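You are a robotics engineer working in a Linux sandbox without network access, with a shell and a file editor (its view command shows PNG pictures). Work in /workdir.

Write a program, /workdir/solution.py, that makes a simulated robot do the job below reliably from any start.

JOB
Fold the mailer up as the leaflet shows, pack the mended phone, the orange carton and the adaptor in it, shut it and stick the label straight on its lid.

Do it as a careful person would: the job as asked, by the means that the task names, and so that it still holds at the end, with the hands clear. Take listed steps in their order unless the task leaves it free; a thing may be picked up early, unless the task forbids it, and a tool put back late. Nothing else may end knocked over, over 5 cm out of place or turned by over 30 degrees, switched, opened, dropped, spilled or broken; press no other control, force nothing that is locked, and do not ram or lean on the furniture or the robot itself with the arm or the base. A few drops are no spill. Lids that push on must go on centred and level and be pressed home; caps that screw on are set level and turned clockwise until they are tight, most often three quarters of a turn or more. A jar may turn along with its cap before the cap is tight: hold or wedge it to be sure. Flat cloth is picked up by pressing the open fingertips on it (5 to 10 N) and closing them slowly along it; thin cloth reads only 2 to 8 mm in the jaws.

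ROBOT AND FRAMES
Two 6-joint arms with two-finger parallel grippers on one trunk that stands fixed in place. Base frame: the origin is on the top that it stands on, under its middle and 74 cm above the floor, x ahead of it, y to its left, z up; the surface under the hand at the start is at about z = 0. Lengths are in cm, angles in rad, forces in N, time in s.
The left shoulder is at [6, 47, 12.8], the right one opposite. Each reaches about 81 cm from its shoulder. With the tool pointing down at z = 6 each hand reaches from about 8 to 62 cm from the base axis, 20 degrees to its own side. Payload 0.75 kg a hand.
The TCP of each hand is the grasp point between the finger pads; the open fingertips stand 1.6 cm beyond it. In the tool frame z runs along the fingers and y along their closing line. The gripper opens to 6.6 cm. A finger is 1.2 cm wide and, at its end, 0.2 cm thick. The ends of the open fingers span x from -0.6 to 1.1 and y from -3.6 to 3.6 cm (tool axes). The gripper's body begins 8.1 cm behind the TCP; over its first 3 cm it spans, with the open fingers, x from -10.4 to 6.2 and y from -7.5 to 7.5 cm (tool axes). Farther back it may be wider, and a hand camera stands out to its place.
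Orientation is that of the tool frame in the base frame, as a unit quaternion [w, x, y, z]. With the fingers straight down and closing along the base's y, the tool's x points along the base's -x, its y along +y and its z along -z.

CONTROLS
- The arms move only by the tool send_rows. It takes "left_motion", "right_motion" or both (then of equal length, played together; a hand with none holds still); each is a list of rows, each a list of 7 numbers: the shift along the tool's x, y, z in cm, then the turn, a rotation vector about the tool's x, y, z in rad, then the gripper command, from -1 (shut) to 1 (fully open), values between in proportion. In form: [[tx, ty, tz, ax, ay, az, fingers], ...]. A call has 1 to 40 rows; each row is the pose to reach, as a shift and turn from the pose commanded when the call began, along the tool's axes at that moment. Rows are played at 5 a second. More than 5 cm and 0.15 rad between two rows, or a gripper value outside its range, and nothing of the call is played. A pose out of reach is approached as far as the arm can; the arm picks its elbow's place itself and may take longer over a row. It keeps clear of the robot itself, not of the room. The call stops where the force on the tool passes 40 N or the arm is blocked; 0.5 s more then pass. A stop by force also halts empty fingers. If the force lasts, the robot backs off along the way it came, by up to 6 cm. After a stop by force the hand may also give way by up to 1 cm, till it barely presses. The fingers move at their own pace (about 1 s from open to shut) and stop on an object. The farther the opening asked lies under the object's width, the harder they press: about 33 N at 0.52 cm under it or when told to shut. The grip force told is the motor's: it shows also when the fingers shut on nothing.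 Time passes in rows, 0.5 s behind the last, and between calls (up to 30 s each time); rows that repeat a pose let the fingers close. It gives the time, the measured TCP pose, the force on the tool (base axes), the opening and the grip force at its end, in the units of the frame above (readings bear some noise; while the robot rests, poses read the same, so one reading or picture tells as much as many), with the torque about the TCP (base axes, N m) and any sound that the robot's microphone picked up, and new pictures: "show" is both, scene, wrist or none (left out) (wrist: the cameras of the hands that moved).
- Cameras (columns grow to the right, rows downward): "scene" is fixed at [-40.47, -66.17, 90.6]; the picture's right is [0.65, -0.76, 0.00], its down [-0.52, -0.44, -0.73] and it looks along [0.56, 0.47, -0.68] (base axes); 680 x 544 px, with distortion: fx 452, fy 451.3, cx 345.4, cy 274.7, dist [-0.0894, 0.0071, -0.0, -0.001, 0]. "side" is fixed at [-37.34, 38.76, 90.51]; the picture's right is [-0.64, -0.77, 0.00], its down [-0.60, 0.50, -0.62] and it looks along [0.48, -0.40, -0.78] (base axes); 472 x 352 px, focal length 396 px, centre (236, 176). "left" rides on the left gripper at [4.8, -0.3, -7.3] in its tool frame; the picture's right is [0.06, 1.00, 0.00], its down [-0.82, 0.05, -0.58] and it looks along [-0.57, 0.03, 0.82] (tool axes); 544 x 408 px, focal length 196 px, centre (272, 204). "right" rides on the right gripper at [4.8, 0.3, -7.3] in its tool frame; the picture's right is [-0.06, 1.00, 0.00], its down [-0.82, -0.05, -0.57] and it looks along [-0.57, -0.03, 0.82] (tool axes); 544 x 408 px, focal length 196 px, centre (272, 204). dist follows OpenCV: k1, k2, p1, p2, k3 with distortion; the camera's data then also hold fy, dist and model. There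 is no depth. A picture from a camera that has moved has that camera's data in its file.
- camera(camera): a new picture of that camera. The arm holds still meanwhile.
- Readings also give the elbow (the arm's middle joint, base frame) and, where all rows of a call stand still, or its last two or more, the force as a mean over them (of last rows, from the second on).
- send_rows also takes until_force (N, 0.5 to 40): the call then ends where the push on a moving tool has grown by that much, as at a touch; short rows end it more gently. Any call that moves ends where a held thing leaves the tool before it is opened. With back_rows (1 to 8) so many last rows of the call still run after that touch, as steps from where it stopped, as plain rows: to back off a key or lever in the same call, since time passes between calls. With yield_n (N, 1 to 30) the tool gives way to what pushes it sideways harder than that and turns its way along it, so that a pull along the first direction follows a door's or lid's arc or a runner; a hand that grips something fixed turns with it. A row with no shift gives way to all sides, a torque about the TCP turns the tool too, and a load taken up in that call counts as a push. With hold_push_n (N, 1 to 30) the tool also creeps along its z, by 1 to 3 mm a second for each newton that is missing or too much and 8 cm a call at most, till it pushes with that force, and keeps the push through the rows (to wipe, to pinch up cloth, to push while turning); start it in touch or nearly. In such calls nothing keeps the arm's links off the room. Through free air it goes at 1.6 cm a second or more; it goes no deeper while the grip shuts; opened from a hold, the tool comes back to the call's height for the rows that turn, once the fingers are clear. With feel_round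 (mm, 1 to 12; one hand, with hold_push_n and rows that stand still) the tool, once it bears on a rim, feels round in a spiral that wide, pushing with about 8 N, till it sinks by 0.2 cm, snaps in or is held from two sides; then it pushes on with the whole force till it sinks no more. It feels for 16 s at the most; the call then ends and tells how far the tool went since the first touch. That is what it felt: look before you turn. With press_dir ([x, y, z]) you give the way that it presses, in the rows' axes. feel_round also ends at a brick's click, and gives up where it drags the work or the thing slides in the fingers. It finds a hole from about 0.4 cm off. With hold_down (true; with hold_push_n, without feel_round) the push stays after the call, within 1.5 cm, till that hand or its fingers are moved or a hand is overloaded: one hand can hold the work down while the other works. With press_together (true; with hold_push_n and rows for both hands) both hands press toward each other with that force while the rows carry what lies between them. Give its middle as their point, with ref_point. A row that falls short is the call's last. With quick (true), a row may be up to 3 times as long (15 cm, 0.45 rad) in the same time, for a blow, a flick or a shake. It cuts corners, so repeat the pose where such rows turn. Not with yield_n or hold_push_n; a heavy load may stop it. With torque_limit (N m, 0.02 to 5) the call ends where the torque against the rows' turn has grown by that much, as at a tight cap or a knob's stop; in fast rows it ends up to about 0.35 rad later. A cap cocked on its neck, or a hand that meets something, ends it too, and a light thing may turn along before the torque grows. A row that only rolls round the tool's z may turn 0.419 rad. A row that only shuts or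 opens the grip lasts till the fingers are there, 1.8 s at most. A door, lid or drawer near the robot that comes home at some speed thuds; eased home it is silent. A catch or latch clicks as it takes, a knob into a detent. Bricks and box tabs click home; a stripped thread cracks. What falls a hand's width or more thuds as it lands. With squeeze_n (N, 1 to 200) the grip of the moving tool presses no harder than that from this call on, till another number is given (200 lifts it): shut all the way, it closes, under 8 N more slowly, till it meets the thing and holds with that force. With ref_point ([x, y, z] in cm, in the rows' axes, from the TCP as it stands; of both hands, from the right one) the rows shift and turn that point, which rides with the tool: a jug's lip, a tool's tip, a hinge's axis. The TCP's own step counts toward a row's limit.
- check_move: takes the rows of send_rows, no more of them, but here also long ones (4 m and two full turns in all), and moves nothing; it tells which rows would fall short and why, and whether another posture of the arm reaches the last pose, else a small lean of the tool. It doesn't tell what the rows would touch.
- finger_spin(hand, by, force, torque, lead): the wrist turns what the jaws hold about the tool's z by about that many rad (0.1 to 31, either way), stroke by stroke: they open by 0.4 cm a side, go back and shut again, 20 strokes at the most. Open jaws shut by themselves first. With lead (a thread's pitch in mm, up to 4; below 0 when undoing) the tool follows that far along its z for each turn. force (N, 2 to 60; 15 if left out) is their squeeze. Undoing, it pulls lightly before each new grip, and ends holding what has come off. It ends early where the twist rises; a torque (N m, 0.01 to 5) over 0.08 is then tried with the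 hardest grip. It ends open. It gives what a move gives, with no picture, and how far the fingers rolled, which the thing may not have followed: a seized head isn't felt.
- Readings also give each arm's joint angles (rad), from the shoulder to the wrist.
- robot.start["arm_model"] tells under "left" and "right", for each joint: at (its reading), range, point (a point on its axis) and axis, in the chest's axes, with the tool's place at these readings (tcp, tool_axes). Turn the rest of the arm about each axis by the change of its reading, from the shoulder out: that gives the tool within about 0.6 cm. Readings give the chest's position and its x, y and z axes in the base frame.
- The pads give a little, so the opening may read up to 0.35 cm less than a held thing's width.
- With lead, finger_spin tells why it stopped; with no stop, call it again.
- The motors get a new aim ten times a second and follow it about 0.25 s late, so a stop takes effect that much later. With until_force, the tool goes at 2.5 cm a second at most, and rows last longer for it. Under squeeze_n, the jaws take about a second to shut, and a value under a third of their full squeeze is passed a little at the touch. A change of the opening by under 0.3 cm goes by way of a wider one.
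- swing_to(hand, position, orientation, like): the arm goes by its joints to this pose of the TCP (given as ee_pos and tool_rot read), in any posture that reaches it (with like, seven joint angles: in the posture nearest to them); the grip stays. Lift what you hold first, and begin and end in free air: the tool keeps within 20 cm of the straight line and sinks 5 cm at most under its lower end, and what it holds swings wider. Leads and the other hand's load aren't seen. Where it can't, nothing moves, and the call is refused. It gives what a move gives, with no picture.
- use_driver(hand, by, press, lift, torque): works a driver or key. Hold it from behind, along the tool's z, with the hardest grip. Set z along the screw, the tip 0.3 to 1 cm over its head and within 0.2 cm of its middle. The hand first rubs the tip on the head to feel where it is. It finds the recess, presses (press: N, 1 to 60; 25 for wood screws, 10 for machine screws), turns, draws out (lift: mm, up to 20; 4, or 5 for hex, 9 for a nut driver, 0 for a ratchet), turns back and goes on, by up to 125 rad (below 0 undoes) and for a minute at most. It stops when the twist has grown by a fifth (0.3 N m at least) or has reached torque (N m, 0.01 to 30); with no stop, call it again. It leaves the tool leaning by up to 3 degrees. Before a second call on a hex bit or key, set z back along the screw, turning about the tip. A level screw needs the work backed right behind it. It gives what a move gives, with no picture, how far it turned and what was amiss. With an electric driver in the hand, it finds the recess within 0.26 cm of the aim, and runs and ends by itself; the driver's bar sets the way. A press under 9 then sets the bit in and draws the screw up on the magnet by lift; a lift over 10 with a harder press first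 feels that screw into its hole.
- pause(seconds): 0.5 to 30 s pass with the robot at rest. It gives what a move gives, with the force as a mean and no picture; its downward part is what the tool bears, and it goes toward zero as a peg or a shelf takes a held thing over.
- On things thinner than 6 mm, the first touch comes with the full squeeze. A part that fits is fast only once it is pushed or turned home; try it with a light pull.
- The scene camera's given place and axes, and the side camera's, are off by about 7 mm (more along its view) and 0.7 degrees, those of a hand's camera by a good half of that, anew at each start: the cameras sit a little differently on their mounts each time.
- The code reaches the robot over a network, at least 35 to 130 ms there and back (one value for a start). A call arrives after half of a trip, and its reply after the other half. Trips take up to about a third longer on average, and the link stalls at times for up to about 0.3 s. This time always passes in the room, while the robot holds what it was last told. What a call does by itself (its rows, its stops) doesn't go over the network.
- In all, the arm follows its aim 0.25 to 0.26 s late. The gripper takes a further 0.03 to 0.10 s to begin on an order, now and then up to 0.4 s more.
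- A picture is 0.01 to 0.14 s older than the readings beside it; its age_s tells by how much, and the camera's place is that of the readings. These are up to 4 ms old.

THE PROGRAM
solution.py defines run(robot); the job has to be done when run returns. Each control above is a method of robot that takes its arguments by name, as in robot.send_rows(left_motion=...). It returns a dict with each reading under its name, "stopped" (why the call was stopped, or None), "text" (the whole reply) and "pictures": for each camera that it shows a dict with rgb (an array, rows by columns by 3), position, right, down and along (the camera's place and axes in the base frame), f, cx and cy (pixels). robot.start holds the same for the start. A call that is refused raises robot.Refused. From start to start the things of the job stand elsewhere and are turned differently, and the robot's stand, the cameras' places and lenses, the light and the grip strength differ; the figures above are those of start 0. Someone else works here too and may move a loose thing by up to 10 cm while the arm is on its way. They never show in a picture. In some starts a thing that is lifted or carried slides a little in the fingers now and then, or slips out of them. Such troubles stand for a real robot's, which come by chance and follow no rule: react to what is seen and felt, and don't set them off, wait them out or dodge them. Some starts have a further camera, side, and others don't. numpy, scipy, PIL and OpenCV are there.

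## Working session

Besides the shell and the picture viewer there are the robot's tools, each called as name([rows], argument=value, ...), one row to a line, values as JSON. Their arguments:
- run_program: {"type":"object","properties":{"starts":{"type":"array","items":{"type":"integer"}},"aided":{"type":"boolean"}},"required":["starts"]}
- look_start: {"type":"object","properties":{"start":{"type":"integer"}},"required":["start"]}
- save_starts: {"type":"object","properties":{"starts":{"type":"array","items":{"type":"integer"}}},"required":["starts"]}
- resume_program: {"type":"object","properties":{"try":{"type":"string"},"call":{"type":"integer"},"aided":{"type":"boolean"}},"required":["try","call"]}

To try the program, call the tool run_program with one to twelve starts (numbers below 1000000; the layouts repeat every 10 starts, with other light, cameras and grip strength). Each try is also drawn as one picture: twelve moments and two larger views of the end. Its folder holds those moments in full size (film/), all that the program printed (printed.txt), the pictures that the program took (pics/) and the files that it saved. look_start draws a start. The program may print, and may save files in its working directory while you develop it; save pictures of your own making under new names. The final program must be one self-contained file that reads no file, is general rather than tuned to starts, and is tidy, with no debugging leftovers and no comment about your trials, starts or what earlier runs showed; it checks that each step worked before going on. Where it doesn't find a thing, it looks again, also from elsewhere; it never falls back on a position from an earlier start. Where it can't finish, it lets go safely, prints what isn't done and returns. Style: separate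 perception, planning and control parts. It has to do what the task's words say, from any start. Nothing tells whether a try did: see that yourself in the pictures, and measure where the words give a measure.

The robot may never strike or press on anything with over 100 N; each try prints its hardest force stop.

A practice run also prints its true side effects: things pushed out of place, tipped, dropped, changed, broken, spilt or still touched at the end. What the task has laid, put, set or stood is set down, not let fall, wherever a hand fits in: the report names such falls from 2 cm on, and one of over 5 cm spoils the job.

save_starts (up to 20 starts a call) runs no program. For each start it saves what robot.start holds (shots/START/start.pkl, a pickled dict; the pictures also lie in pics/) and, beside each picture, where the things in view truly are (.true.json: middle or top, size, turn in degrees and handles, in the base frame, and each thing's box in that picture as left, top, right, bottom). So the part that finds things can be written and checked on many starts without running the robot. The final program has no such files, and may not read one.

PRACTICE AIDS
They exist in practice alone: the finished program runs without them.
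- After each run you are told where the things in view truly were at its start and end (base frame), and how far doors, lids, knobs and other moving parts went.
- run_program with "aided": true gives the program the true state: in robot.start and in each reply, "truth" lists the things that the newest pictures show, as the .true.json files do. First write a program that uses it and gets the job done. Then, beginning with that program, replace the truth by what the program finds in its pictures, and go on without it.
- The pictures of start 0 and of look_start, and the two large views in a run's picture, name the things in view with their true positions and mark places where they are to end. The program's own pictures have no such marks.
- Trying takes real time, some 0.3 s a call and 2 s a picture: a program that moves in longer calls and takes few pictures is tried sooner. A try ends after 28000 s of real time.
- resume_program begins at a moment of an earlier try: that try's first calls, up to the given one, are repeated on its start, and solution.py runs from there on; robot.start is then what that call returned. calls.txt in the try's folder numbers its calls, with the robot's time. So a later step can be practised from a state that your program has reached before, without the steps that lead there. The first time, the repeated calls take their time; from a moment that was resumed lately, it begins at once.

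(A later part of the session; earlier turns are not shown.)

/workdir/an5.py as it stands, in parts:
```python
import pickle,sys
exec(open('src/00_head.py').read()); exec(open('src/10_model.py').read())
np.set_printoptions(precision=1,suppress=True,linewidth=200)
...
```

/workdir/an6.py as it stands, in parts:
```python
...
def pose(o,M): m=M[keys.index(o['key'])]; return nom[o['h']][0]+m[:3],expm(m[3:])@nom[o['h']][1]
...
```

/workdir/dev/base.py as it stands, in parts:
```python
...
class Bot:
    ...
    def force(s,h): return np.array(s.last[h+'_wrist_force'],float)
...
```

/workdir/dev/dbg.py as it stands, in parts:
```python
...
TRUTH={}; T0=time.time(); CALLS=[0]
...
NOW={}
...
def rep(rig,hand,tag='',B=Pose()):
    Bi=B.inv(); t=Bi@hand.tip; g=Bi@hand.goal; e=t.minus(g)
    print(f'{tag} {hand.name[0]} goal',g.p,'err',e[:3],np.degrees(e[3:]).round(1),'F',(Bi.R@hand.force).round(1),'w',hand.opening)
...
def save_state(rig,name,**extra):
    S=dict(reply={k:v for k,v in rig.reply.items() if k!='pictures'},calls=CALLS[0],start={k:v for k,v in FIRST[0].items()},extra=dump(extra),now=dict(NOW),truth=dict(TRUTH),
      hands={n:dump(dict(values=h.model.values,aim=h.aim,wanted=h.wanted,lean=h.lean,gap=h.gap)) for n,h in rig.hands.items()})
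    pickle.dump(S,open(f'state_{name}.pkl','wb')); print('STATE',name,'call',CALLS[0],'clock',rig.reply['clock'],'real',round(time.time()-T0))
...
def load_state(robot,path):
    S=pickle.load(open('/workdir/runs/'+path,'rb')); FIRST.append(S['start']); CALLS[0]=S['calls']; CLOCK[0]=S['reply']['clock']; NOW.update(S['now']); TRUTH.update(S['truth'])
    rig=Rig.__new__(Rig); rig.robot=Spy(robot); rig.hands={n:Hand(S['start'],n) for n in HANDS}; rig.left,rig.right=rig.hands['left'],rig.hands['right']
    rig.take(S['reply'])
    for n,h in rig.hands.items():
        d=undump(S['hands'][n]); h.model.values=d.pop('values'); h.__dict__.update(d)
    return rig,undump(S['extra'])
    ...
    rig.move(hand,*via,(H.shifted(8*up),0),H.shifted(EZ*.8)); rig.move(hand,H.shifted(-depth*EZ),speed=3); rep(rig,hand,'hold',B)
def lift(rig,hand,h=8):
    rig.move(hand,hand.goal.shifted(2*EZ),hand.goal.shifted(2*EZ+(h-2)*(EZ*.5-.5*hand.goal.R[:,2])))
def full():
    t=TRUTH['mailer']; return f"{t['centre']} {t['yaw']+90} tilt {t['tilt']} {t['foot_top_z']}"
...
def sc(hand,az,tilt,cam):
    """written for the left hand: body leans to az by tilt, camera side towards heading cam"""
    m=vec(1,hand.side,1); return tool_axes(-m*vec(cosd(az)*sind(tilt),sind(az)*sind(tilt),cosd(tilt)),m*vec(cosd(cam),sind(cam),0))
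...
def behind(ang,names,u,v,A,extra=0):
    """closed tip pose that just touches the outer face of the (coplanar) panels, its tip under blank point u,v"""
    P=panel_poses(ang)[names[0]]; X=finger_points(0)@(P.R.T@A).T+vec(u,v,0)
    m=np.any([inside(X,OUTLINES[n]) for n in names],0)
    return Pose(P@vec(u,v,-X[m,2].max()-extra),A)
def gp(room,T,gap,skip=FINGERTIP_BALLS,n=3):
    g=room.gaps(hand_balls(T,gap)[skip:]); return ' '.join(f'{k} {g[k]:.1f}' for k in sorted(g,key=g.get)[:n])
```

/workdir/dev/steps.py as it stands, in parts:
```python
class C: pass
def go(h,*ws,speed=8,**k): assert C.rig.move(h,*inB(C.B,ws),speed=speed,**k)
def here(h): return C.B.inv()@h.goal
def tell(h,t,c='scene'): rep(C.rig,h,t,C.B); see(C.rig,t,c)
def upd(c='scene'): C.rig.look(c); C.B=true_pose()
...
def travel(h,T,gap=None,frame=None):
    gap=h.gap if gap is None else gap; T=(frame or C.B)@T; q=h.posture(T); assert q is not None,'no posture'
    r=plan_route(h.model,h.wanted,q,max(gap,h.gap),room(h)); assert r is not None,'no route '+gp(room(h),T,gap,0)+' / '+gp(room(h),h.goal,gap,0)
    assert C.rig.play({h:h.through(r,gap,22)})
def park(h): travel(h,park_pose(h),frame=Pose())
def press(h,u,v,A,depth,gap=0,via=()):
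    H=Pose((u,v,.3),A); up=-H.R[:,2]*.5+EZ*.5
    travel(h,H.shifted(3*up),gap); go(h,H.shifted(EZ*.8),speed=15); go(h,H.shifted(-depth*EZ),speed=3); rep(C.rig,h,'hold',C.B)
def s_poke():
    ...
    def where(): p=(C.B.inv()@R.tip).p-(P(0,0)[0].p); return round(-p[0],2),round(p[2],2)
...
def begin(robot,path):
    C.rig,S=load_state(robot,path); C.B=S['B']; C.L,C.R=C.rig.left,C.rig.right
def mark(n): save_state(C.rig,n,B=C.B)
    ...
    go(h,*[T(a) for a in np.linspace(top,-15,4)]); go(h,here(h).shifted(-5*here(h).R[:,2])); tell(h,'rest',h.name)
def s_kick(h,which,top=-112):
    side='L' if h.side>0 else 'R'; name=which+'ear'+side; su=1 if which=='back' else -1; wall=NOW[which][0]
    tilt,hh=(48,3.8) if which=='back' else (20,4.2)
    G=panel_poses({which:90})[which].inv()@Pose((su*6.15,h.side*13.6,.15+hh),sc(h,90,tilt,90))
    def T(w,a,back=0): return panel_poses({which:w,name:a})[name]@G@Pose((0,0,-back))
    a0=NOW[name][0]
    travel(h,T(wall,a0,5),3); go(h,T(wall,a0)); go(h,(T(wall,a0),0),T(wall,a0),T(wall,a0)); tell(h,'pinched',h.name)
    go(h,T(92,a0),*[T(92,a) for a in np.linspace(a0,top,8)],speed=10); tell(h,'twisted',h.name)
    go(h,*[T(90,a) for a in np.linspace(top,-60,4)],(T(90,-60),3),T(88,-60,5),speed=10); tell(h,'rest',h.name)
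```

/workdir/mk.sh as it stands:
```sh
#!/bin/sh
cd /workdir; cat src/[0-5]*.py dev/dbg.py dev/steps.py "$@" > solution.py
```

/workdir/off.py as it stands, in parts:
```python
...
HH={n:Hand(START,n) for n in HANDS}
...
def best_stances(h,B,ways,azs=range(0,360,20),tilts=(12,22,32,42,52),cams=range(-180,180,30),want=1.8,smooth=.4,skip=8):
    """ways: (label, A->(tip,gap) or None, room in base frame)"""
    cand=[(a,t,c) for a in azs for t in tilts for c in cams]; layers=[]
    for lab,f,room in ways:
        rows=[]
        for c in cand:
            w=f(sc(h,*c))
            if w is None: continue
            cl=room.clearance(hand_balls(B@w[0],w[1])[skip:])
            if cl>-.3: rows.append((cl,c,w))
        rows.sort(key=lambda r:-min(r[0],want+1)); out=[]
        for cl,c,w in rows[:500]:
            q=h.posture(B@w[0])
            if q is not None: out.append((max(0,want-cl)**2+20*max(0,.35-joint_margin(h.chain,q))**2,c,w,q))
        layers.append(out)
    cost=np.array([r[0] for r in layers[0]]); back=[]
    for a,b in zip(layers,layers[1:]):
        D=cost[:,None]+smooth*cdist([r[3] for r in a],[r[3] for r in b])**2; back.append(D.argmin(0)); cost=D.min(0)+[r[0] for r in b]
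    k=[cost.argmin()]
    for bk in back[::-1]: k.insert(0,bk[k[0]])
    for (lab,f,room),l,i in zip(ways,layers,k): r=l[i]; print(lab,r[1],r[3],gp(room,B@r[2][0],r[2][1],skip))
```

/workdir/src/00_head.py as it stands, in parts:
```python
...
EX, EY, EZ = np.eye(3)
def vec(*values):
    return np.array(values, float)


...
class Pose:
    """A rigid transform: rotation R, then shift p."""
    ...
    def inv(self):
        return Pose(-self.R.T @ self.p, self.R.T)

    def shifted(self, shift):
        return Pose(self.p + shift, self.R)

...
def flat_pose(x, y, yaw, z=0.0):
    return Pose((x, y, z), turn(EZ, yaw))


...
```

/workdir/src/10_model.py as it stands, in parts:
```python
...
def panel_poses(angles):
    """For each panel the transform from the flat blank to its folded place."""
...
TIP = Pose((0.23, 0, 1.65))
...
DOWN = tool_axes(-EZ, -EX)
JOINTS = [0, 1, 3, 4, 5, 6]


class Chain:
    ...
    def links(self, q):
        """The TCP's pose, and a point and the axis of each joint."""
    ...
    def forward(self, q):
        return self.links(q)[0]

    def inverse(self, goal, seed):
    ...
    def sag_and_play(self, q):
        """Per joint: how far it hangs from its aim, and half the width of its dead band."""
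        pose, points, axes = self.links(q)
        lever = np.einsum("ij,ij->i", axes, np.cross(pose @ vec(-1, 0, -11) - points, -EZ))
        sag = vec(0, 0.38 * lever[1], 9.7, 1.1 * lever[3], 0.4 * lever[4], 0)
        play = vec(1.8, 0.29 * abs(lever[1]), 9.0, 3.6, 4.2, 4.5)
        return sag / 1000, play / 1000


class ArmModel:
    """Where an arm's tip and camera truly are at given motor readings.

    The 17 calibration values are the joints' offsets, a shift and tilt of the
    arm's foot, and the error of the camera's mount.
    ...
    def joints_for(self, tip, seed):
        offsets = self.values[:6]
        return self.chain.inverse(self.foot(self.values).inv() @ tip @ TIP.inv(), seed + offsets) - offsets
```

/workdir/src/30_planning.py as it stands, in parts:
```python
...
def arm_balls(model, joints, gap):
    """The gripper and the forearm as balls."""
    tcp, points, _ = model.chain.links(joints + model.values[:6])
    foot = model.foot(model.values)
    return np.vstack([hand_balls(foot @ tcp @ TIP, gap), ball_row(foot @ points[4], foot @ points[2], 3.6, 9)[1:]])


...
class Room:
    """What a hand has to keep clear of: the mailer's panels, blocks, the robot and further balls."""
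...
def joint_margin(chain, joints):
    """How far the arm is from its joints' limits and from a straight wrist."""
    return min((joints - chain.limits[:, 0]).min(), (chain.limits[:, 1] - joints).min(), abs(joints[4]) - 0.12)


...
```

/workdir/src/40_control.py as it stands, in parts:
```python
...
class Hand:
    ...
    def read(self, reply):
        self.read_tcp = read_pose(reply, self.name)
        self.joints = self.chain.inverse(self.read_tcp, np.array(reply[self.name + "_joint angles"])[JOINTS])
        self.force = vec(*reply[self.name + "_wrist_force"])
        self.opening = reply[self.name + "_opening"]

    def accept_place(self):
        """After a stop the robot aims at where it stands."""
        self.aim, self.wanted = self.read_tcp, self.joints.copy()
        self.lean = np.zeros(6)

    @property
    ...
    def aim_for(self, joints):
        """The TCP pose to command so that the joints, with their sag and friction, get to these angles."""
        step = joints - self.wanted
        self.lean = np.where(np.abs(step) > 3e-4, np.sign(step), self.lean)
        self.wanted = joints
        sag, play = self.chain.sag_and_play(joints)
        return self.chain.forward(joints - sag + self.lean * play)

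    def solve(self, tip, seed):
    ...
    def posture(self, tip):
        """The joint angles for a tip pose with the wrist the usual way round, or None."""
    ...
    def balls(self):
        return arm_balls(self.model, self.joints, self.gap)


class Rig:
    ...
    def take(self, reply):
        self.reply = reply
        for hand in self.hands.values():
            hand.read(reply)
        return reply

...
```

```bash
cd /workdir && cat > t1.py <<'EOF'
exec(open('off.py').read())
h=HH['left']; R=HH['right']; B=flat_pose(23,-6,0)
Hq=R.posture(B@Pose((0,-4,.3),sc(R,90,35,90))); hb=arm_balls(R.model,Hq,6.4)
for which,su in (('front',-1),('back',1)):
  ways=[]; name=which+'earL'
  for a in (-15,15,45,75,105,135,160,172):
    ang={'front':86,'back':86,'frontearL':0 if which=='front' else 92,name:a}
    def f(A,ang=ang,a=a):
        T=behind(ang,[name],su*(6.15+3),14.3,A)
        P=panel_poses(ang)[name]; off=-(P.inv()@T.p)[2]
        return (T,0) if off<1.0 else None
    ways.append((f'{which} {a}',f,Room({},B,ang,[hb],without=[name])))
  best_stances(h,B,ways,want=2.2,skip=6)
EOF
time python3 t1.py
sed -i 's/tilt,hh=(48,3.8)/tilt,hh=(40,3.8)/; s/def s_kick(h,which,top=-112)/def s_kick(h,which,top=-102)/' dev/steps.py
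```

```text
front -15 (140, 22, -60) [ 1.51  0.15  2.09 -0.45  0.68 -2.39] front 3.8 table 4.6 outerL 4.9
front 15 (140, 22, -60) [ 1.43  0.14  2.1  -0.43  0.66 -2.47] front 3.2 outerL 4.5 table 4.7
front 45 (120, 22, -30) [ 1.3   0.13  2.1  -0.18  0.54 -2.19] front 3.4 outerL 4.5 table 4.8
front 75 (100, 22, 0) [ 1.2   0.19  2.01  0.13  0.57 -2.03] front 2.9 wingL 3.5 outerL 4.4
front 105 (100, 22, 0) [ 1.21  0.25  1.92  0.12  0.6  -2.  ] front 2.3 wingL 3.2 outerL 4.4
front 135 (80, 22, 0) [ 1.18  0.32  1.81  0.31  0.71 -2.18] front 2.1 wingL 2.5 lid 2.9
front 160 (40, 22, 0) [ 1.15  0.47  1.57  0.43  1.04 -2.24] front 1.6 lid 2.1 wingL 2.2
front 172 (40, 32, 0) [ 1.1   0.47  1.64  0.66  1.01 -2.48] front 1.1 wingL 1.6 lid 1.9
back -15 (60, 52, 120) [ 0.62  0.5   1.8   1.09  1.09 -0.91] wingL 2.6 table 3.2 outerL 3.9
back 15 (60, 52, 120) [ 0.65  0.44  1.9   1.13  1.05 -0.95] wingL 2.2 outerL 3.0 topL 3.3
back 45 (80, 52, 150) [ 0.76  0.28  2.17  1.49  0.72 -0.87] wingL 2.4 outerL 3.2 innerL 3.4
back 75 (80, 52, 150) [ 0.84  0.29  2.16  1.53  0.67 -0.84] wingL 2.2 outerL 3.3 innerL 3.4
back 105 (80, 52, 150) [ 0.88  0.32  2.1   1.53  0.65 -0.8 ] wingL 1.5 frontearL 1.9 back 2.8
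back 135 (200, 22, 30) [ 1.33  0.6   1.35 -0.4   1.27 -1.14] frontearL 1.8 robot 2.1 lid 2.4
back 160 (180, 32, 0) [ 1.37  0.56  1.48 -0.63  1.07 -1.47] frontearL 1.9 robot 2.0 back 2.1
back 172 (180, 32, 0) [ 1.35  0.58  1.45 -0.63  1.07 -1.49] back 1.2 lid 1.3 robot 1.7
real	0m21.044s
user	0m21.150s
sys	0m0.052s
```

```bash
cd /workdir && sed -i "s/for which,su in (('front',-1),('back',1)):/for which,su in (('back',1),):/; s/for a in (-15,15,45,75,105,135,160,172):/for a in (-15,5,25,45,60,75,90,105,120,135,150,162,172):/; s/best_stances(h,B,ways,want=2.2,skip=6)/best_stances(h,B,ways,want=2.2,skip=6,smooth=4,azs=range(20,240,15),tilts=(22,30,38,46,54),cams=range(-180,180,20))/" t1.py && sed -i 's/rows\[:500\]/rows[:900]/' off.py && time python3 t1.py
```

```text
back -15 (65, 54, 160) [ 0.61  0.48  1.87  1.19  1.03 -0.56] wingL 2.8 table 2.9 outerL 3.7
back 5 (80, 54, -180) [ 0.67  0.34  2.12  1.47  0.8  -0.58] wingL 2.6 table 3.0 outerL 3.1
back 25 (95, 54, -160) [ 0.8   0.24  2.3   1.91  0.58 -0.69] wingL 2.8 table 3.1 innerL 3.2
back 45 (95, 54, -160) [ 0.85  0.22  2.32  1.97  0.55 -0.72] wingL 2.5 innerL 3.1 table 3.2
back 60 (95, 54, -160) [ 0.89  0.22  2.31  2.01  0.53 -0.73] wingL 2.3 innerL 3.0 table 3.3
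back 75 (95, 54, -160) [ 0.92  0.23  2.3   2.05  0.5  -0.73] wingL 2.2 innerL 3.0 frontearL 3.2
back 90 (95, 54, -160) [ 0.96  0.25  2.26  2.07  0.48 -0.72] wingL 2.0 frontearL 2.2 innerL 3.0
back 105 (95, 54, -160) [ 0.98  0.27  2.23  2.06  0.46 -0.7 ] frontearL 1.7 wingL 1.8 innerL 3.0
back 120 (95, 54, -160) [ 0.98  0.29  2.19  2.05  0.45 -0.68] wingL 1.5 frontearL 1.6 back 2.6
back 135 (95, 54, -180) [ 0.99  0.32  2.15  2.02  0.44 -0.85] wingL 1.5 frontearL 1.6 back 2.0
back 150 (95, 54, -180) [ 0.98  0.34  2.11  1.98  0.44 -0.81] wingL 0.7 back 1.2 lid 1.3
back 162 (110, 54, -160) [ 1.09  0.33  2.13  2.75  0.28 -1.27] wingL 1.2 frontearL 1.2 back 1.2
back 172 (110, 54, -160) [ 1.08  0.34  2.11  2.7   0.27 -1.23] wingL 0.5 back 0.5 lid 0.6
real	0m25.769s
user	0m25.694s
sys	0m0.063s
```

```bash
cd /workdir && cat >> off.py <<'EOF'
def sweep(h,Bs,items,skip=6):
    """items: (label,T,gap,angles,without,balls(B))"""
    qs=[None]*len(Bs)
    for lab,T,gap,ang,wo,hb in items:
        ms=[]
        for i,B in enumerate(Bs):
            q=h.posture(B@T) if qs[i] is None else h.model.joints_for(B@T,qs[i]); qs[i]=q
            ms.append('--' if q is None else f'{joint_margin(h.chain,q):.2f}')
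        B=Bs[0]; print(lab,T.p,*ms,'|',gp(Room({},B,ang,[hb(B)] if hb else [],without=wo),B@T,gap,skip))
BS=[flat_pose(22,-6,0),flat_pose(19,-3,0),flat_pose(27,-8,0)]
def holder(n,u,v,stn,gap=6.4):
    o=HH[n]; return lambda B: arm_balls(o.model,o.posture(B@Pose((u,v,.3),sc(o,*stn))),gap)
def table(t,x): t=np.array(t,float); return [np.interp(x,t[:,0],c) for c in t.T[1:]]
EOF
cat > t1.py <<'EOF'
exec(open('off.py').read())
h=HH['left']; hb=holder('right',0,-4.5,(90,38,90))
TB={'back':[(-15,65,52,120),(15,75,52,120),(40,100,50,110),(55,135,45,90),(70,155,38,45),(90,160,30,0),(130,160,28,0),(172,165,28,0)],
'front':[(-15,150,25,-60),(15,140,22,-60),(45,120,22,-30),(75,100,22,0),(105,100,22,0),(135,80,20,0),(172,50,22,0)]}
for which,su in (('back',1),('front',-1)):
  name=which+'earL'; it=[]
  for a in (-15,0,15,30,40,48,55,62,70,80,90,110,130,150,172) if su>0 else (-15,15,45,75,90,105,135,155,172):
    ang={'front':86,'back':86,'backearL':92,name:a}
    it.append((a,behind(ang,[name],su*(6.15+3),14.3,sc(h,*table(TB[which],a))),0,ang,[name],hb))
  sweep(h,BS,it)
EOF
python3 t1.py
```

```text
-15 [ 8.64 13.84  2.98] 0.77 0.86 0.64 | wingL 2.5 table 3.1 outerL 3.9
0 [ 7.27 14.3   3.08] 0.79 0.78 0.72 | wingL 2.8 outerL 3.2 table 3.2
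15 [ 5.87 14.32  3.18] 0.70 0.69 0.75 | wingL 2.9 outerL 3.0 topL 3.1
30 [ 4.62 13.96  3.26] 0.44 0.45 0.48 | wingL 2.8 outerL 3.1 topL 3.3
40 [ 3.93 13.57  3.31] 0.27 0.28 0.30 | wingL 2.4 outerL 3.2 table 3.5
48 [ 3.89 13.68  3.32] -0.77 -0.87 -0.21 | outerL 3.3 frontearL 3.6 table 3.6
55 [ 3.53 13.45  3.34] -2.22 -2.10 -2.39 | frontearL 2.0 outerL 3.4 wingL 3.5
62 [ 3.11 13.04  3.37] -2.85 -2.73 -3.03 | frontearL 1.9 wingL 3.6 outerL 3.7
70 [ 2.89 13.01  3.39] -3.39 -3.28 -3.55 | frontearL 2.6 outerL 4.0 front 4.0
80 [ 2.35 11.99  3.42] -3.93 -3.82 -4.08 | frontearL 2.7 front 4.2 outerL 4.3
90 [ 2.07 10.67  3.44] -4.51 -4.40 -4.66 | frontearL 3.3 front 3.4 wingL 3.7
110 [2.14 9.04 3.44] -4.56 -4.46 -4.71 | frontearL 3.4 wingL 3.4 front 3.5
130 [2.71 7.67 3.4 ] -4.62 -4.52 -4.76 | wingL 2.7 lid 2.7 back 3.5
150 [3.68 6.58 3.33] -4.66 -4.56 -4.80 | lid 1.8 wingL 1.9 back 2.5
172 [5.17 5.83 3.23] -4.71 -4.61 -4.84 | lid 0.4 back 1.0 wingL 1.1
-15 [-8.26 13.94  3.01] 0.63 0.64 0.60 | robot 3.5 front 3.8 table 4.5
15 [-6.15 14.4   3.16] 0.54 0.54 0.44 | front 3.2 outerL 4.5 table 4.7
45 [-3.8  13.51  3.32] 0.42 0.40 0.45 | front 3.4 outerL 4.5 table 4.8
75 [-2.34 11.59  3.42] 0.44 0.39 0.51 | backearL 2.7 front 2.9 wingL 3.5
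90 [-2.07 10.38  3.44] 0.46 0.41 0.53 | backearL 1.8 front 2.4 wingL 3.2
105 [-2.06  9.48  3.44] 0.47 0.42 0.54 | backearL 1.7 front 2.3 wingL 3.2
135 [-2.65  7.64  3.4 ] 0.62 0.55 0.70 | backearL 1.5 front 2.2 wingL 2.5
155 [-3.8   6.45  3.32] 0.71 0.63 0.74 | front 1.5 backearL 2.2 wingL 2.7
172 [-5.13  5.83  3.23] 0.80 0.72 0.69 | front 0.6 backearL 2.9 lid 3.3
```

```bash
cd /workdir && cat >> dev/steps.py <<'EOF'
EAR={'front':[[(-15,150,25,-60),(15,140,22,-60),(45,120,22,-30),(75,100,22,0),(105,100,22,0),(135,80,20,0),(170,60,22,0)]],
     'back':[[(-15,65,52,120),(20,72,52,125),(105,80,52,150)],[(35,165,40,10),(90,165,33,0),(170,168,33,0)]]}
def table(t,x): t=np.array(t,float); return [np.interp(x,t[:,0],c) for c in t.T[1:]]
def s_ear(h,which,wall=86):
    side='L' if h.side>0 else 'R'; name=which+'ear'+side; su=1 if which=='back' else -1
    for tb in EAR[which]:
        def T(a): return behind({which:wall,name:a},[name],su*(6.15+3),h.side*14.3,sc(h,*table(tb,a)))
        a0=NOW[name][0]-18; top=tb[-1][0]
        travel(h,T(a0),0)
        go(h,*[T(a) for a in np.linspace(a0,top,14)],speed=10); C.rig.take(C.rig.robot.pause(seconds=1.5)); tell(h,f'ear {top}',h.name)
        go(h,*[T(a) for a in np.linspace(top,top*.55-20,7)],speed=12); go(h,here(h).shifted(-3*here(h).R[:,2])); tell(h,'rest',h.name)
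EOF
cat > dev/e31.py <<'EOF'
def run(robot):
    begin(robot,'049_start2/state_a.pkl'); L,R=C.L,C.R
    s_kick(R,'back'); upd(); mark('a')
    lift(C.rig,L,5); park(L); press(R,0,-4.5,sc(R,90,38,90),.8,6.4); upd(); mark('b')
    s_ear(L,'back'); upd(); s_ear(L,'front'); upd(); mark('c')
EOF
./mk.sh dev/e31.py
```

```text
(no output)
```

resume_program(try="049_start2", call=112, aided=true)

```text
start 2: the program crashed; ended at 239 s after 22 calls; force stops 0; side effects: none; picture: runs/050_start2/film.png
truly, at the start (base frame, cm): mailer middle [19.9, -4.8, 0.2], turned -102.0 degrees; mended phone middle [6.2, 21.9, 0.8], turned -108.0 degrees; mailer inside top [20.3, -4.9, 0.3], turned -102.0 degrees; orange carton middle [6.2, 33.3, 0.8], turned -110.0 degrees; adaptor middle [27.7, 23.9, 1.1], turned -108.0 degrees; label middle [24.0, -46.6, 7.5], turned -78.0 degrees; mailer lid middle [38.7, -8.9, 0.2], turned to -0.0 degrees (shut 90.0, open 0.0); mailer back wall middle [29.4, -6.9, 0.2], turned to -0.0 degrees (shut 90.0, open 0.0); mailer right lid wing middle [36.2, -20.5, 0.2], turned to 0.0 degrees (shut 90.0, open 0.0); mailer right back ear middle [26.6, -19.3, 0.2], turned to 0.0 degrees (shut 90.0, open 0.0); mailer tuck flap middle [47.7, -10.9, 0.2], turned to -0.0 degrees (shut 90.0, open 0.0); mailer left lid wing middle [41.3, 2.6, 0.2], turned to 0.0 degrees (shut 90.0, open 0.0); mailer left inner wall middle [24.6, 16.3, 0.2], turned to 0.0 degrees (shut 90.0, open 0.0); mailer right outer wall middle [17.0, -18.4, 0.2], turned to 0.0 degrees (shut 90.0, open 0.0); mailer left back ear middle [32.0, 5.6, 0.2], turned to 0.0 degrees (shut 90.0, open 0.0); mailer left wall top middle [23.7, 12.5, 0.2], turned to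 0.0 degrees (shut 90.0, open 0.0)
truly, at the end (base frame, cm): mailer middle [13.6, -1.6, 0.4], turned -108.0 degrees; mended phone middle [6.2, 21.9, 0.8], turned -108.0 degrees; mailer inside top [14.0, -1.7, 0.6], turned -108.0 degrees; orange carton middle [6.2, 33.3, 0.8], turned -110.0 degrees; adaptor middle [28.9, 26.9, 1.1], turned -114.0 degrees; label middle [24.0, -46.6, 7.5], turned -78.0 degrees; mailer right back ear middle [18.7, -15.5, 3.5], turned to -48.9 degrees (shut 90.0, open 0.0); mailer left back ear middle [24.2, 8.5, 3.4], turned to 1.4 degrees (shut 90.0, open 0.0); mailer left lid wing middle [26.4, 7.1, 12.8], turned to 6.7 degrees (shut 90.0, open 0.0); mailer back wall middle [20.4, -3.7, 3.9], turned to 74.1 degrees (shut 90.0, open 0.0); mailer right lid wing middle [19.4, -15.5, 13.4], turned to 1.4 degrees (shut 90.0, open 0.0); mailer left inner wall middle [20.2, 19.0, 0.2], turned to 0.0 degrees (shut 90.0, open 0.0); mailer left wall top middle [19.0, 15.4, 0.2], turned to 0.1 degrees (shut 90.0, open 0.0); mailer lid middle [23.1, -4.3, 13.0], turned to -0.8 degrees (shut 90.0, open 0.0); mailer left outer wall middle [17.8, 11.7, 0.2], turned to 1.3 degrees (shut 90.0, open 0.0); mailer right outer wall middle [9.4, -14.8, 0.8], turned to -0.0 degrees (shut 90.0, open 0.0)
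truly, parts that move: mailer lid turns from 90 (shut) to 0 (open) degrees: -0 at the start, -9.3 to 5.5 on the way, -0.8 at the end; mailer back wall turns from 90 (shut) to 0 (open) degrees: -0 at the start, -0 to 87.7 on the way, 74.1 at the end; mailer right lid wing turns from 90 (shut) to 0 (open) degrees: 0 at the start, 0 to 4.3 on the way, 1.4 at the end; mailer right back ear turns from 90 (shut) to 0 (open) degrees: 0 at the start, -104.5 to 0 on the way, -48.9 at the end; mailer tuck flap turns from 90 (shut) to 0 (open) degrees: -0 at the start, -123.7 to -0 on the way, -67.6 at the end; mailer left lid wing turns from 90 (shut) to 0 (open) degrees: 0 at the start, 0 to 7.9 on the way, 6.7 at the end; mailer left inner wall turns from 90 (shut) to 0 (open) degrees: 0 at the start, 0 to 0 on the way, 0 at the end; mailer right outer wall turns from 90 (shut) to 0 (open) degrees: 0 at the start, -0.1 to 0.2 on the way, -0 at the end
pinched r goal [  7.87 -13.6    3.54] err [ 0.03  0.13 -0.13] [-0.   0.  -0.2] F [1.4 0.6 5.1] w 0.21
  == pinched back=63 backearR=-2 wingL=8? backearL=-1 front=84 frontearR=-62? | mailer [27.2, -7.4, 0.2] 1.0 tilt 0
twisted r goal [ 9.54 -9.25  4.07] err [ 0.12 -0.33 -0.42] [-0.1  0.3  0.2] F [-18.1 -14.3  -6.1] w 0.21
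  == twisted lid=6 back=79 backearR=-104 wingL=8? backearL=-1 outerL=2 front=75 frontearR=-62? | mailer [26.9, -7.6, 0.5] -1.0 tilt 2
rest r goal [ 12.31 -13.41   7.57] err [ 0.11 -0.06  0.03] [-0.1 -0.2 -0.3] F [-13.3  -4.7  -0.5] w 3.0
  == rest lid=1 back=79 backearR=-68 wingL=8? backearL=-1 outerL=1 front=77 frontearR=-62? | mailer [26.9, -7.6, 0.4] -1.0 tilt 1
STATE a call 121 clock 214.2 real 95
hold r goal [ 0.  -4.5 -0.5] err [ 0.48 -0.01  0.78] [ 0.8 -0.3 -0.6] F [ -1.  -11.8  21.1] w 6.48
STATE b call 127 clock 226.0 real 117
ear 105 l goal [2.08 9.39 3.44] err [ 0.14  0.14 -0.03] [-0.1  0.1  0.4] F [ 9.1 -0.6 -4. ] w 0.0
  == ear 105 lid=-1 back=74 wingR=1 backearR=-50 tuck=-68? wingL=7 backearL=3 outerL=1 front=75? frontearR=-31? | mailer [13.6, -1.6, 0.5] -18.0 tilt 1
rest l goal [ 4.78 15.97  5.15] err [ 0.21 -0.05  0.07] [0.  0.1 0.3] F [ 0.3 -1.3 -6.3] w 0.0
  == rest lid=-1 back=74 wingR=1 backearR=-49 tuck=-68? wingL=7 backearL=1 outerL=1 front=75? frontearR=-31? | mailer [13.6, -1.6, 0.4] -18.0 tilt 1
Traceback (most recent call last):
  File "solution.py", line 1091, in run
    s_ear(L,'back'); upd(); s_ear(L,'front'); upd(); mark('c')
    ~~~~~^^^^^^^^^^
  File "solution.py", line 1084, in s_ear
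    travel(h,T(a0),0)
    ~~~~~~^^^^^^^^^^^
  File "solution.py", line 980, in travel
    r=plan_route(h.model,h.wanted,q,max(gap,h.gap),room(h)); assert r is not None,'no route '+gp(room(h),T,gap,0)+' / '+gp(room(h),h.goal,gap,0)
                                                                    ^^^^^^^^^^^^^
AssertionError: no route lid -1.6 wingL -1.6 backearL 0.3 / backearL 1.9 wingL 3.8 lid 4.3
```

```bash
cd /workdir && ls runs/050_start2/film runs/050_start2/pics/*scene.png; cat runs/050_start2/calls.txt | tail -24; python3 - <<'EOF'
import cv2,glob,numpy as np
f=sorted(glob.glob('runs/050_start2/film/*'))[-3:]+sorted(glob.glob('runs/050_start2/pics/*scene.png'))[-2:]
ims=[]
for x in f:
    im=cv2.imread(x); im=cv2.resize(im,(680,544))[90:400,200:560]; im=cv2.resize(im,None,fx=1.45,fy=1.45); cv2.putText(im,x[-14:],(5,15),0,.5,(0,255,255)); ims.append(im)
ims.append(ims[0]*0)
cv2.imwrite('pics/a.png',np.vstack([np.hstack(ims[:3]),np.hstack(ims[3:])]))
EOF
```

```text
runs/050_start2/pics/144_scene.png
runs/050_start2/pics/154_scene.png
runs/050_start2/pics/161_scene.png

runs/050_start2/film:
00_169s.png
01_179s.png
02_191s.png
03_191s.png
04_196s.png
05_210s.png
06_214s.png
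07_226s.png
08_226s.png
09_226s.png
10_239s.png
11_239s.png
111 195.9 s camera
112 196.0 s camera
113 200.3 s send_rows
114 201.8 s send_rows
115 203.8 s send_rows
116 203.9 s camera
117 209.9 s send_rows
118 210.0 s camera
119 214.2 s send_rows
120 214.3 s camera
121 214.4 s camera
122 215.4 s send_rows
123 219.3 s send_rows
124 224.0 s send_rows
125 224.8 s send_rows
126 226.0 s send_rows
127 226.1 s camera
128 230.1 s send_rows
129 233.6 s send_rows
130 235.7 s pause
131 235.7 s camera
132 237.7 s send_rows
133 238.7 s send_rows
134 238.8 s camera
```

View /workdir/pics/a.png

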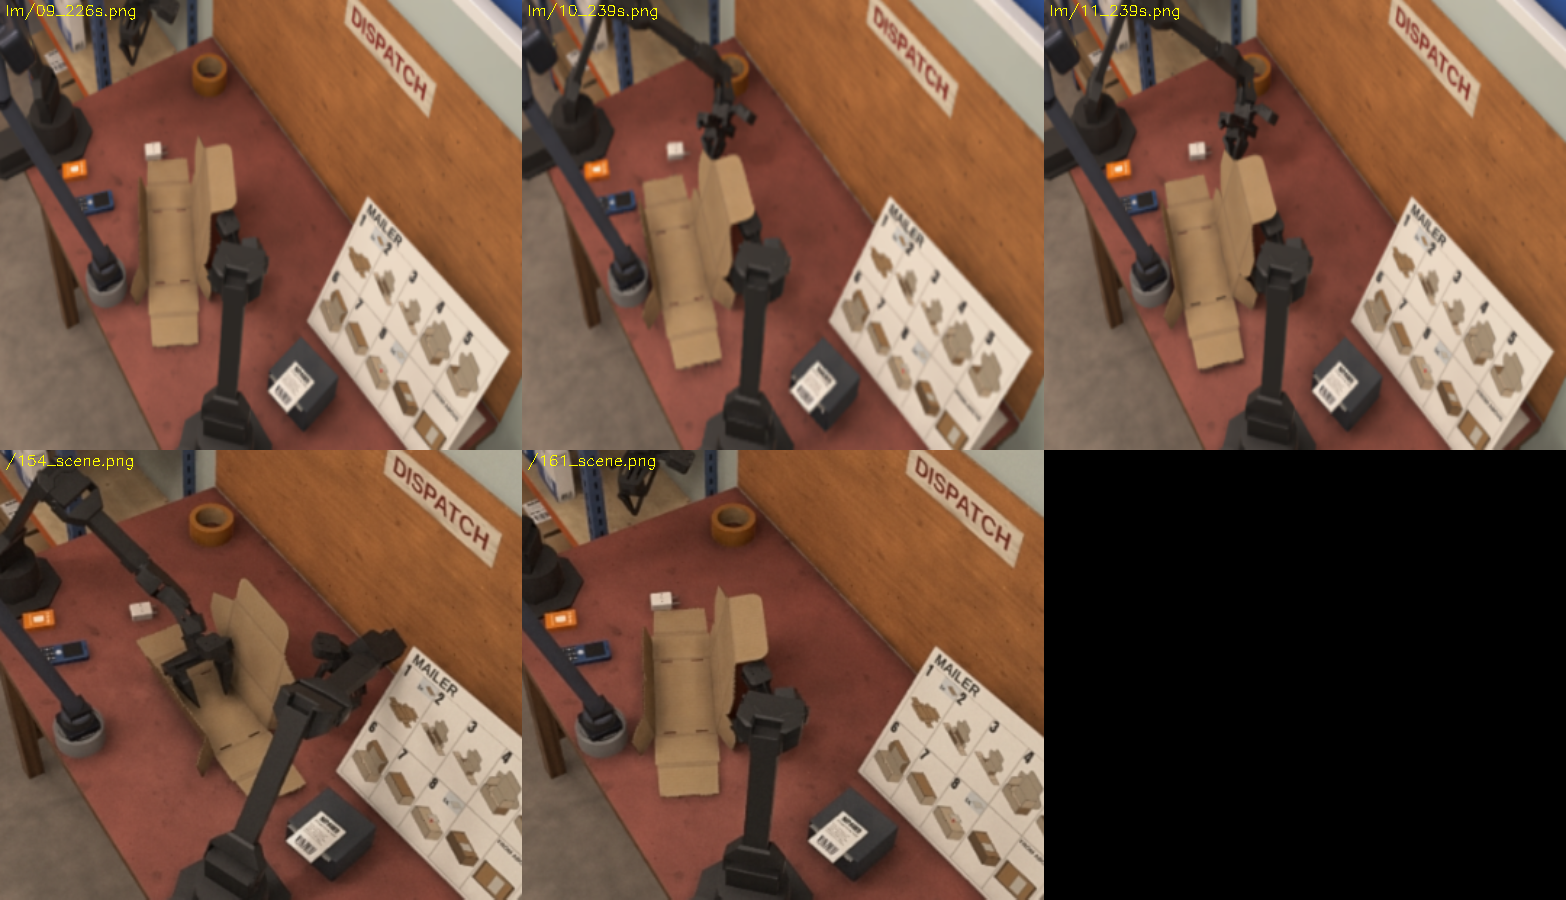

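```bash
cd /workdir && cat > t1.py <<'EOF'
exec(open('off.py').read())
class Rb: start=None; Refused=Exception
for p in ('049_start2/state_a.pkl','050_start2/state_a.pkl'):
    rig,S=load_state(Rb,p); rep(rig,rig.left,'',S['B']); print(TRUTH['mailer'], rig.left.lean)
EOF
python3 t1.py
```

```text
 l goal [-0.26  2.1  -0.5 ] err [ 0.85 -0.29  0.93] [-1.3 -0.   1.4] F [ 0.8  4.1 11.8] w 6.31
{'name': 'mailer', 'centre': [27.2, -7.4, 0.2], 'size': [20.6, 12.3, 0.3], 'yaw': -89.0, 'tilt': 0, 'foot_top_z': [0.0, 0.3]} [ 1.  1.  1.  1. -1. -1.]
 l goal [-0.04  2.3  -0.5 ] err [ 0.05 -0.7   1.13] [-1.7 -0.3  0.6] F [-0.9  0.8 11.9] w 6.31
{'name': 'mailer', 'centre': [26.9, -7.6, 0.4], 'size': [20.6, 12.3, 0.3], 'yaw': -91.0, 'tilt': 1, 'foot_top_z': [0.0, 0.8]} [ 1.  1.  1.  1. -1. -1.]
```

```bash
cd /workdir && cat > t1.py <<'EOF'
exec(open('off.py').read())
class Rb: start=None; Refused=Exception
D=[]
for p in sorted(glob.glob('runs/0*/state_*.pkl')):
    try: rig,S=load_state(Rb,p[5:])
    except Exception as e: continue
    for h in rig.hands.values():
        qa=h.chain.inverse(h.aim,h.joints); pose,pts,ax=h.chain.links(h.joints)
        M=vec(*rig.reply[h.name+'_moment']); tau=np.cross(ax,pose.p-pts)@h.force/100+ax@M
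        sag,play=h.chain.sag_and_play(h.joints)
        D.append(np.r_[qa-h.joints+sag,tau,play])
D=np.unique(np.array(D).round(5),axis=0); print(len(D))
for j in range(6):
    x,y=D[:,j],D[:,6+j]; w=np.ones(len(x))
    for _ in range(10):
        k,c=np.polyfit(x,y,1,w=w); r=y-k*x-c; w=1/(1+(r/(2*np.median(abs(r))+1e-6))**2)
    print(j,'K',round(k,1),'c',round(c,2),'res',np.median(abs(r)).round(3),'range',(1000*x.min()).round(),(1000*x.max()).round(),'play',D[:,12+j].mean().round(4))
EOF
python3 t1.py
```

```text
114
0 K 0.9 c -0.08 res 0.302 range -235.0 35.0 play 0.0018
1 K -204.9 c -0.1 res 1.013 range -18.0 83.0 play 0.0116
2 K -243.8 c 0.48 res 0.86 range -29.0 48.0 play 0.009
3 K -7.5 c 0.12 res 0.19 range -40.0 85.0 play 0.0036
4 K -41.3 c 0.06 res 0.745 range -137.0 42.0 play 0.0042
5 K 0.0 c 0.0 res 0.053 range -268.0 57.0 play 0.0045
```

```bash
cd /workdir && python3 - <<'EOF'
import re
p='src/10_model.py'; s=open(p).read()
s=s.replace('''        return sag / 1000, play / 1000
''','''        return sag / 1000, play / 1000

    def deflection(self, q, force):
        """How far each joint's aim has to lead it for the tip to push with this force."""
        pose, points, axes = self.links(q)
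        return np.cross(axes, pose @ TIP.p - points) @ force / JOINT_STIFFNESS
''')
s=s.replace('''JOINTS = [0, 1, 3, 4, 5, 6]
''','''JOINTS = [0, 1, 3, 4, 5, 6]
JOINT_STIFFNESS = vec(8000, 26500, 22700, 1000, 3700, 1040)  # N cm / rad
''')
open(p,'w').write(s)
p='src/40_control.py'; s=open(p).read()
s=s.replace('''        self.lean = np.zeros(6)
''','''        self.lean, self.push = np.zeros(6), np.zeros(3)
''')
s=s.replace('''        return self.chain.forward(joints - sag + self.lean * play)
''','''        lead = self.chain.deflection(joints, self.push)
        self.lean = np.where(np.abs(lead) > 0.2 * play, np.sign(lead), self.lean)
        return self.chain.forward(joints - sag + self.lean * play + lead)
''')
open(p,'w').write(s)
p='dev/steps.py'; s=open(p).read()
s=s.replace("go(h,H.shifted(-depth*EZ),speed=3); rep(C.rig,h,'hold',C.B)","z=.5*abs(A[2,0])+.23*abs(A[2,1])+gap/2*abs(A[2,1]); go(h,H.shifted((z-.15)*EZ),speed=3); h.push=-EZ*(depth if depth>3 else 12); go(h,here(h),here(h)); rep(C.rig,h,'hold',C.B)")
open(p,'w').write(s)
p='dev/dbg.py'; s=open(p).read()
s=s.replace("def lift(rig,hand,h=8):\n","def lift(rig,hand,h=8):\n    hand.push=np.zeros(3)\n").replace("lean=h.lean,gap=h.gap","lean=h.lean,gap=h.gap,push=h.push")
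open(p,'w').write(s)
EOF
cat > dev/e31.py <<'EOF'
def run(robot):
    begin(robot,'049_start2/state_a.pkl'); L,R=C.L,C.R
    lift(C.rig,L,3); press(L,0,3,sc(L,90,35,90),12,6.4); upd()
    s_kick(R,'back'); upd(); mark('a')
    press(R,0,-4.5,sc(R,90,38,90),12,6.4); lift(C.rig,L,5); upd(); mark('b')
    s_ear(L,'back'); upd(); s_ear(L,'front'); upd(); mark('c')
EOF
./mk.sh dev/e31.py
```

```text
(no output)
```

resume_program(try="049_start2", call=112, aided=true)

```text
start 2: the program crashed; ended at 222 s after 16 calls; force stops 0; side effects: send box is still touched; send box lid is still touched; picture: runs/051_start2/film.png
truly, at the start (base frame, cm): mailer middle [19.9, -4.8, 0.2], turned -102.0 degrees; mended phone middle [6.2, 21.9, 0.8], turned -108.0 degrees; mailer inside top [20.3, -4.9, 0.3], turned -102.0 degrees; orange carton middle [6.2, 33.3, 0.8], turned -110.0 degrees; adaptor middle [27.7, 23.9, 1.1], turned -108.0 degrees; label middle [24.0, -46.6, 7.5], turned -78.0 degrees; mailer lid middle [38.7, -8.9, 0.2], turned to -0.0 degrees (shut 90.0, open 0.0); mailer back wall middle [29.4, -6.9, 0.2], turned to -0.0 degrees (shut 90.0, open 0.0); mailer right lid wing middle [36.2, -20.5, 0.2], turned to 0.0 degrees (shut 90.0, open 0.0); mailer right back ear middle [26.6, -19.3, 0.2], turned to 0.0 degrees (shut 90.0, open 0.0); mailer tuck flap middle [47.7, -10.9, 0.2], turned to -0.0 degrees (shut 90.0, open 0.0); mailer left lid wing middle [41.3, 2.6, 0.2], turned to 0.0 degrees (shut 90.0, open 0.0); mailer left inner wall middle [24.6, 16.3, 0.2], turned to 0.0 degrees (shut 90.0, open 0.0); mailer right outer wall middle [17.0, -18.4, 0.2], turned to 0.0 degrees (shut 90.0, open 0.0); mailer left back ear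 middle [32.0, 5.6, 0.2], turned to 0.0 degrees (shut 90.0, open 0.0); mailer left wall top middle [23.7, 12.5, 0.2], turned to 0.0 degrees (shut 90.0, open 0.0)
truly, at the end (base frame, cm): mailer middle [22.7, -8.3, 0.2], turned -111.0 degrees; mended phone middle [6.2, 21.9, 0.8], turned -108.0 degrees; mailer inside top [23.1, -8.4, 0.3], turned -111.0 degrees; orange carton middle [6.2, 33.3, 0.8], turned -110.0 degrees; adaptor middle [27.7, 23.9, 1.1], turned -108.0 degrees; label middle [24.0, -46.6, 7.5], turned -78.0 degrees; mailer lid middle [28.6, -10.5, 13.3], turned to 5.7 degrees (shut 90.0, open 0.0); mailer back wall middle [28.6, -10.6, 3.8], turned to 86.7 degrees (shut 90.0, open 0.0); mailer front wall middle [16.3, -5.8, 3.6], turned to 78.5 degrees (shut 90.0, open 0.0); mailer left outer wall middle [27.7, 4.7, 0.2], turned to 0.5 degrees (shut 90.0, open 0.0); mailer tuck flap middle [28.2, -10.3, 22.4], turned to -0.0 degrees (shut 90.0, open 0.0); mailer left back ear middle [33.2, 1.3, 3.6], turned to -1.0 degrees (shut 90.0, open 0.0); mailer left front ear middle [20.9, 6.1, 3.5], turned to -0.4 degrees (shut 90.0, open 0.0); mailer left lid wing middle [32.6, 0.6, 13.2], turned to 5.0 degrees (shut 90.0, open 0.0); mailer right lid wing middle [24.3, -21.6, 13.3], turned to 1.1 degrees (shut 90.0, open 0.0); mailer right back ear middle [26.4, -22.2, 3.5], turned to -52.5 degrees (shut 90.0, open 0.0)
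truly, parts that move: mailer lid turns from 90 (shut) to 0 (open) degrees: -0 at the start, -0.1 to 6.1 on the way, 5.7 at the end; mailer back wall turns from 90 (shut) to 0 (open) degrees: -0 at the start, -0 to 86.7 on the way, 86.7 at the end; mailer right lid wing turns from 90 (shut) to 0 (open) degrees: 0 at the start, 0 to 1.1 on the way, 1.1 at the end; mailer right back ear turns from 90 (shut) to 0 (open) degrees: 0 at the start, -103.6 to 0 on the way, -52.5 at the end; mailer tuck flap turns from 90 (shut) to 0 (open) degrees: -0 at the start, -0 to -0 on the way, -0 at the end; mailer left lid wing turns from 90 (shut) to 0 (open) degrees: 0 at the start, 0 to 7.9 on the way, 5 at the end; mailer left inner wall turns from 90 (shut) to 0 (open) degrees: 0 at the start, 0 to 0 on the way, 0 at the end; mailer right outer wall turns from 90 (shut) to 0 (open) degrees: 0 at the start, 0 to 0 on the way, 0 at the end
hold l goal [-0.    3.    0.44] err [-0.08  0.04 -0.  ] [ 0.5 -0.5 -0.1] F [ 2.3 -6.5 13.5] w 6.35
pinched r goal [  7.89 -13.6    3.53] err [-0.03  0.05 -0.06] [-0.   0.1  0.1] F [-2.  -0.7  4.3] w 0.21
  == pinched back=63 backearR=-1 wingL=8? backearL=-1? front=84 frontearR=-60? | mailer [27.1, -7.3, 0.2] 1.0 tilt 0
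twisted r goal [ 9.54 -9.25  4.07] err [ 0.2  -0.2  -0.47] [ 0.   0.3 -0. ] F [-17.5 -13.4  -5.7] w 0.21
  == twisted lid=6 back=78 backearR=-104 wingL=8 backearL=-1? outerL=2 front=75 frontearR=-60? | mailer [26.7, -7.4, 0.5] -1.0 tilt 2
rest r goal [ 12.31 -13.41   7.57] err [ 0.1   0.04 -0.08] [-0.1 -0.  -0.1] F [-13.3  -5.7  -0.1] w 3.04
  == rest back=78 backearR=-67 wingL=8 backearL=-1 outerL=2 front=76 frontearR=-60? | mailer [26.7, -7.4, 0.4] -1.0 tilt 1
STATE a call 127 clock 219.1 real 54
   >> call 128 stopped in row 11 (right hand): the arm was blocked (hand on something outside); the commanded pose is now the measured one
Traceback (most recent call last):
  File "solution.py", line 1100, in run
    press(R,0,-4.5,sc(R,90,38,90),12,6.4); lift(C.rig,L,5); upd(); mark('b')
    ~~~~~^^^^^^^^^^^^^^^^^^^^^^^^^^^^^^^^
  File "solution.py", line 994, in press
    travel(h,H.shifted(3*up),gap); go(h,H.shifted(EZ*.8),speed=15); z=.5*abs(A[2,0])+.23*abs(A[2,1])+gap/2*abs(A[2,1]); go(h,H.shifted((z-.15)*EZ),speed=3); h.push=-EZ*(depth if depth>3 else 12); go(h,here(h),here(h)); rep(C.rig,h,'hold',C.B)
    ~~~~~~^^^^^^^^^^^^^^^^^^^^^^^
  File "solution.py", line 990, in travel
    assert C.rig.play({h:h.through(r,gap,22)})
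           ~~~~~~~~~~^^^^^^^^^^^^^^^^^^^^^^^^^
AssertionError
```

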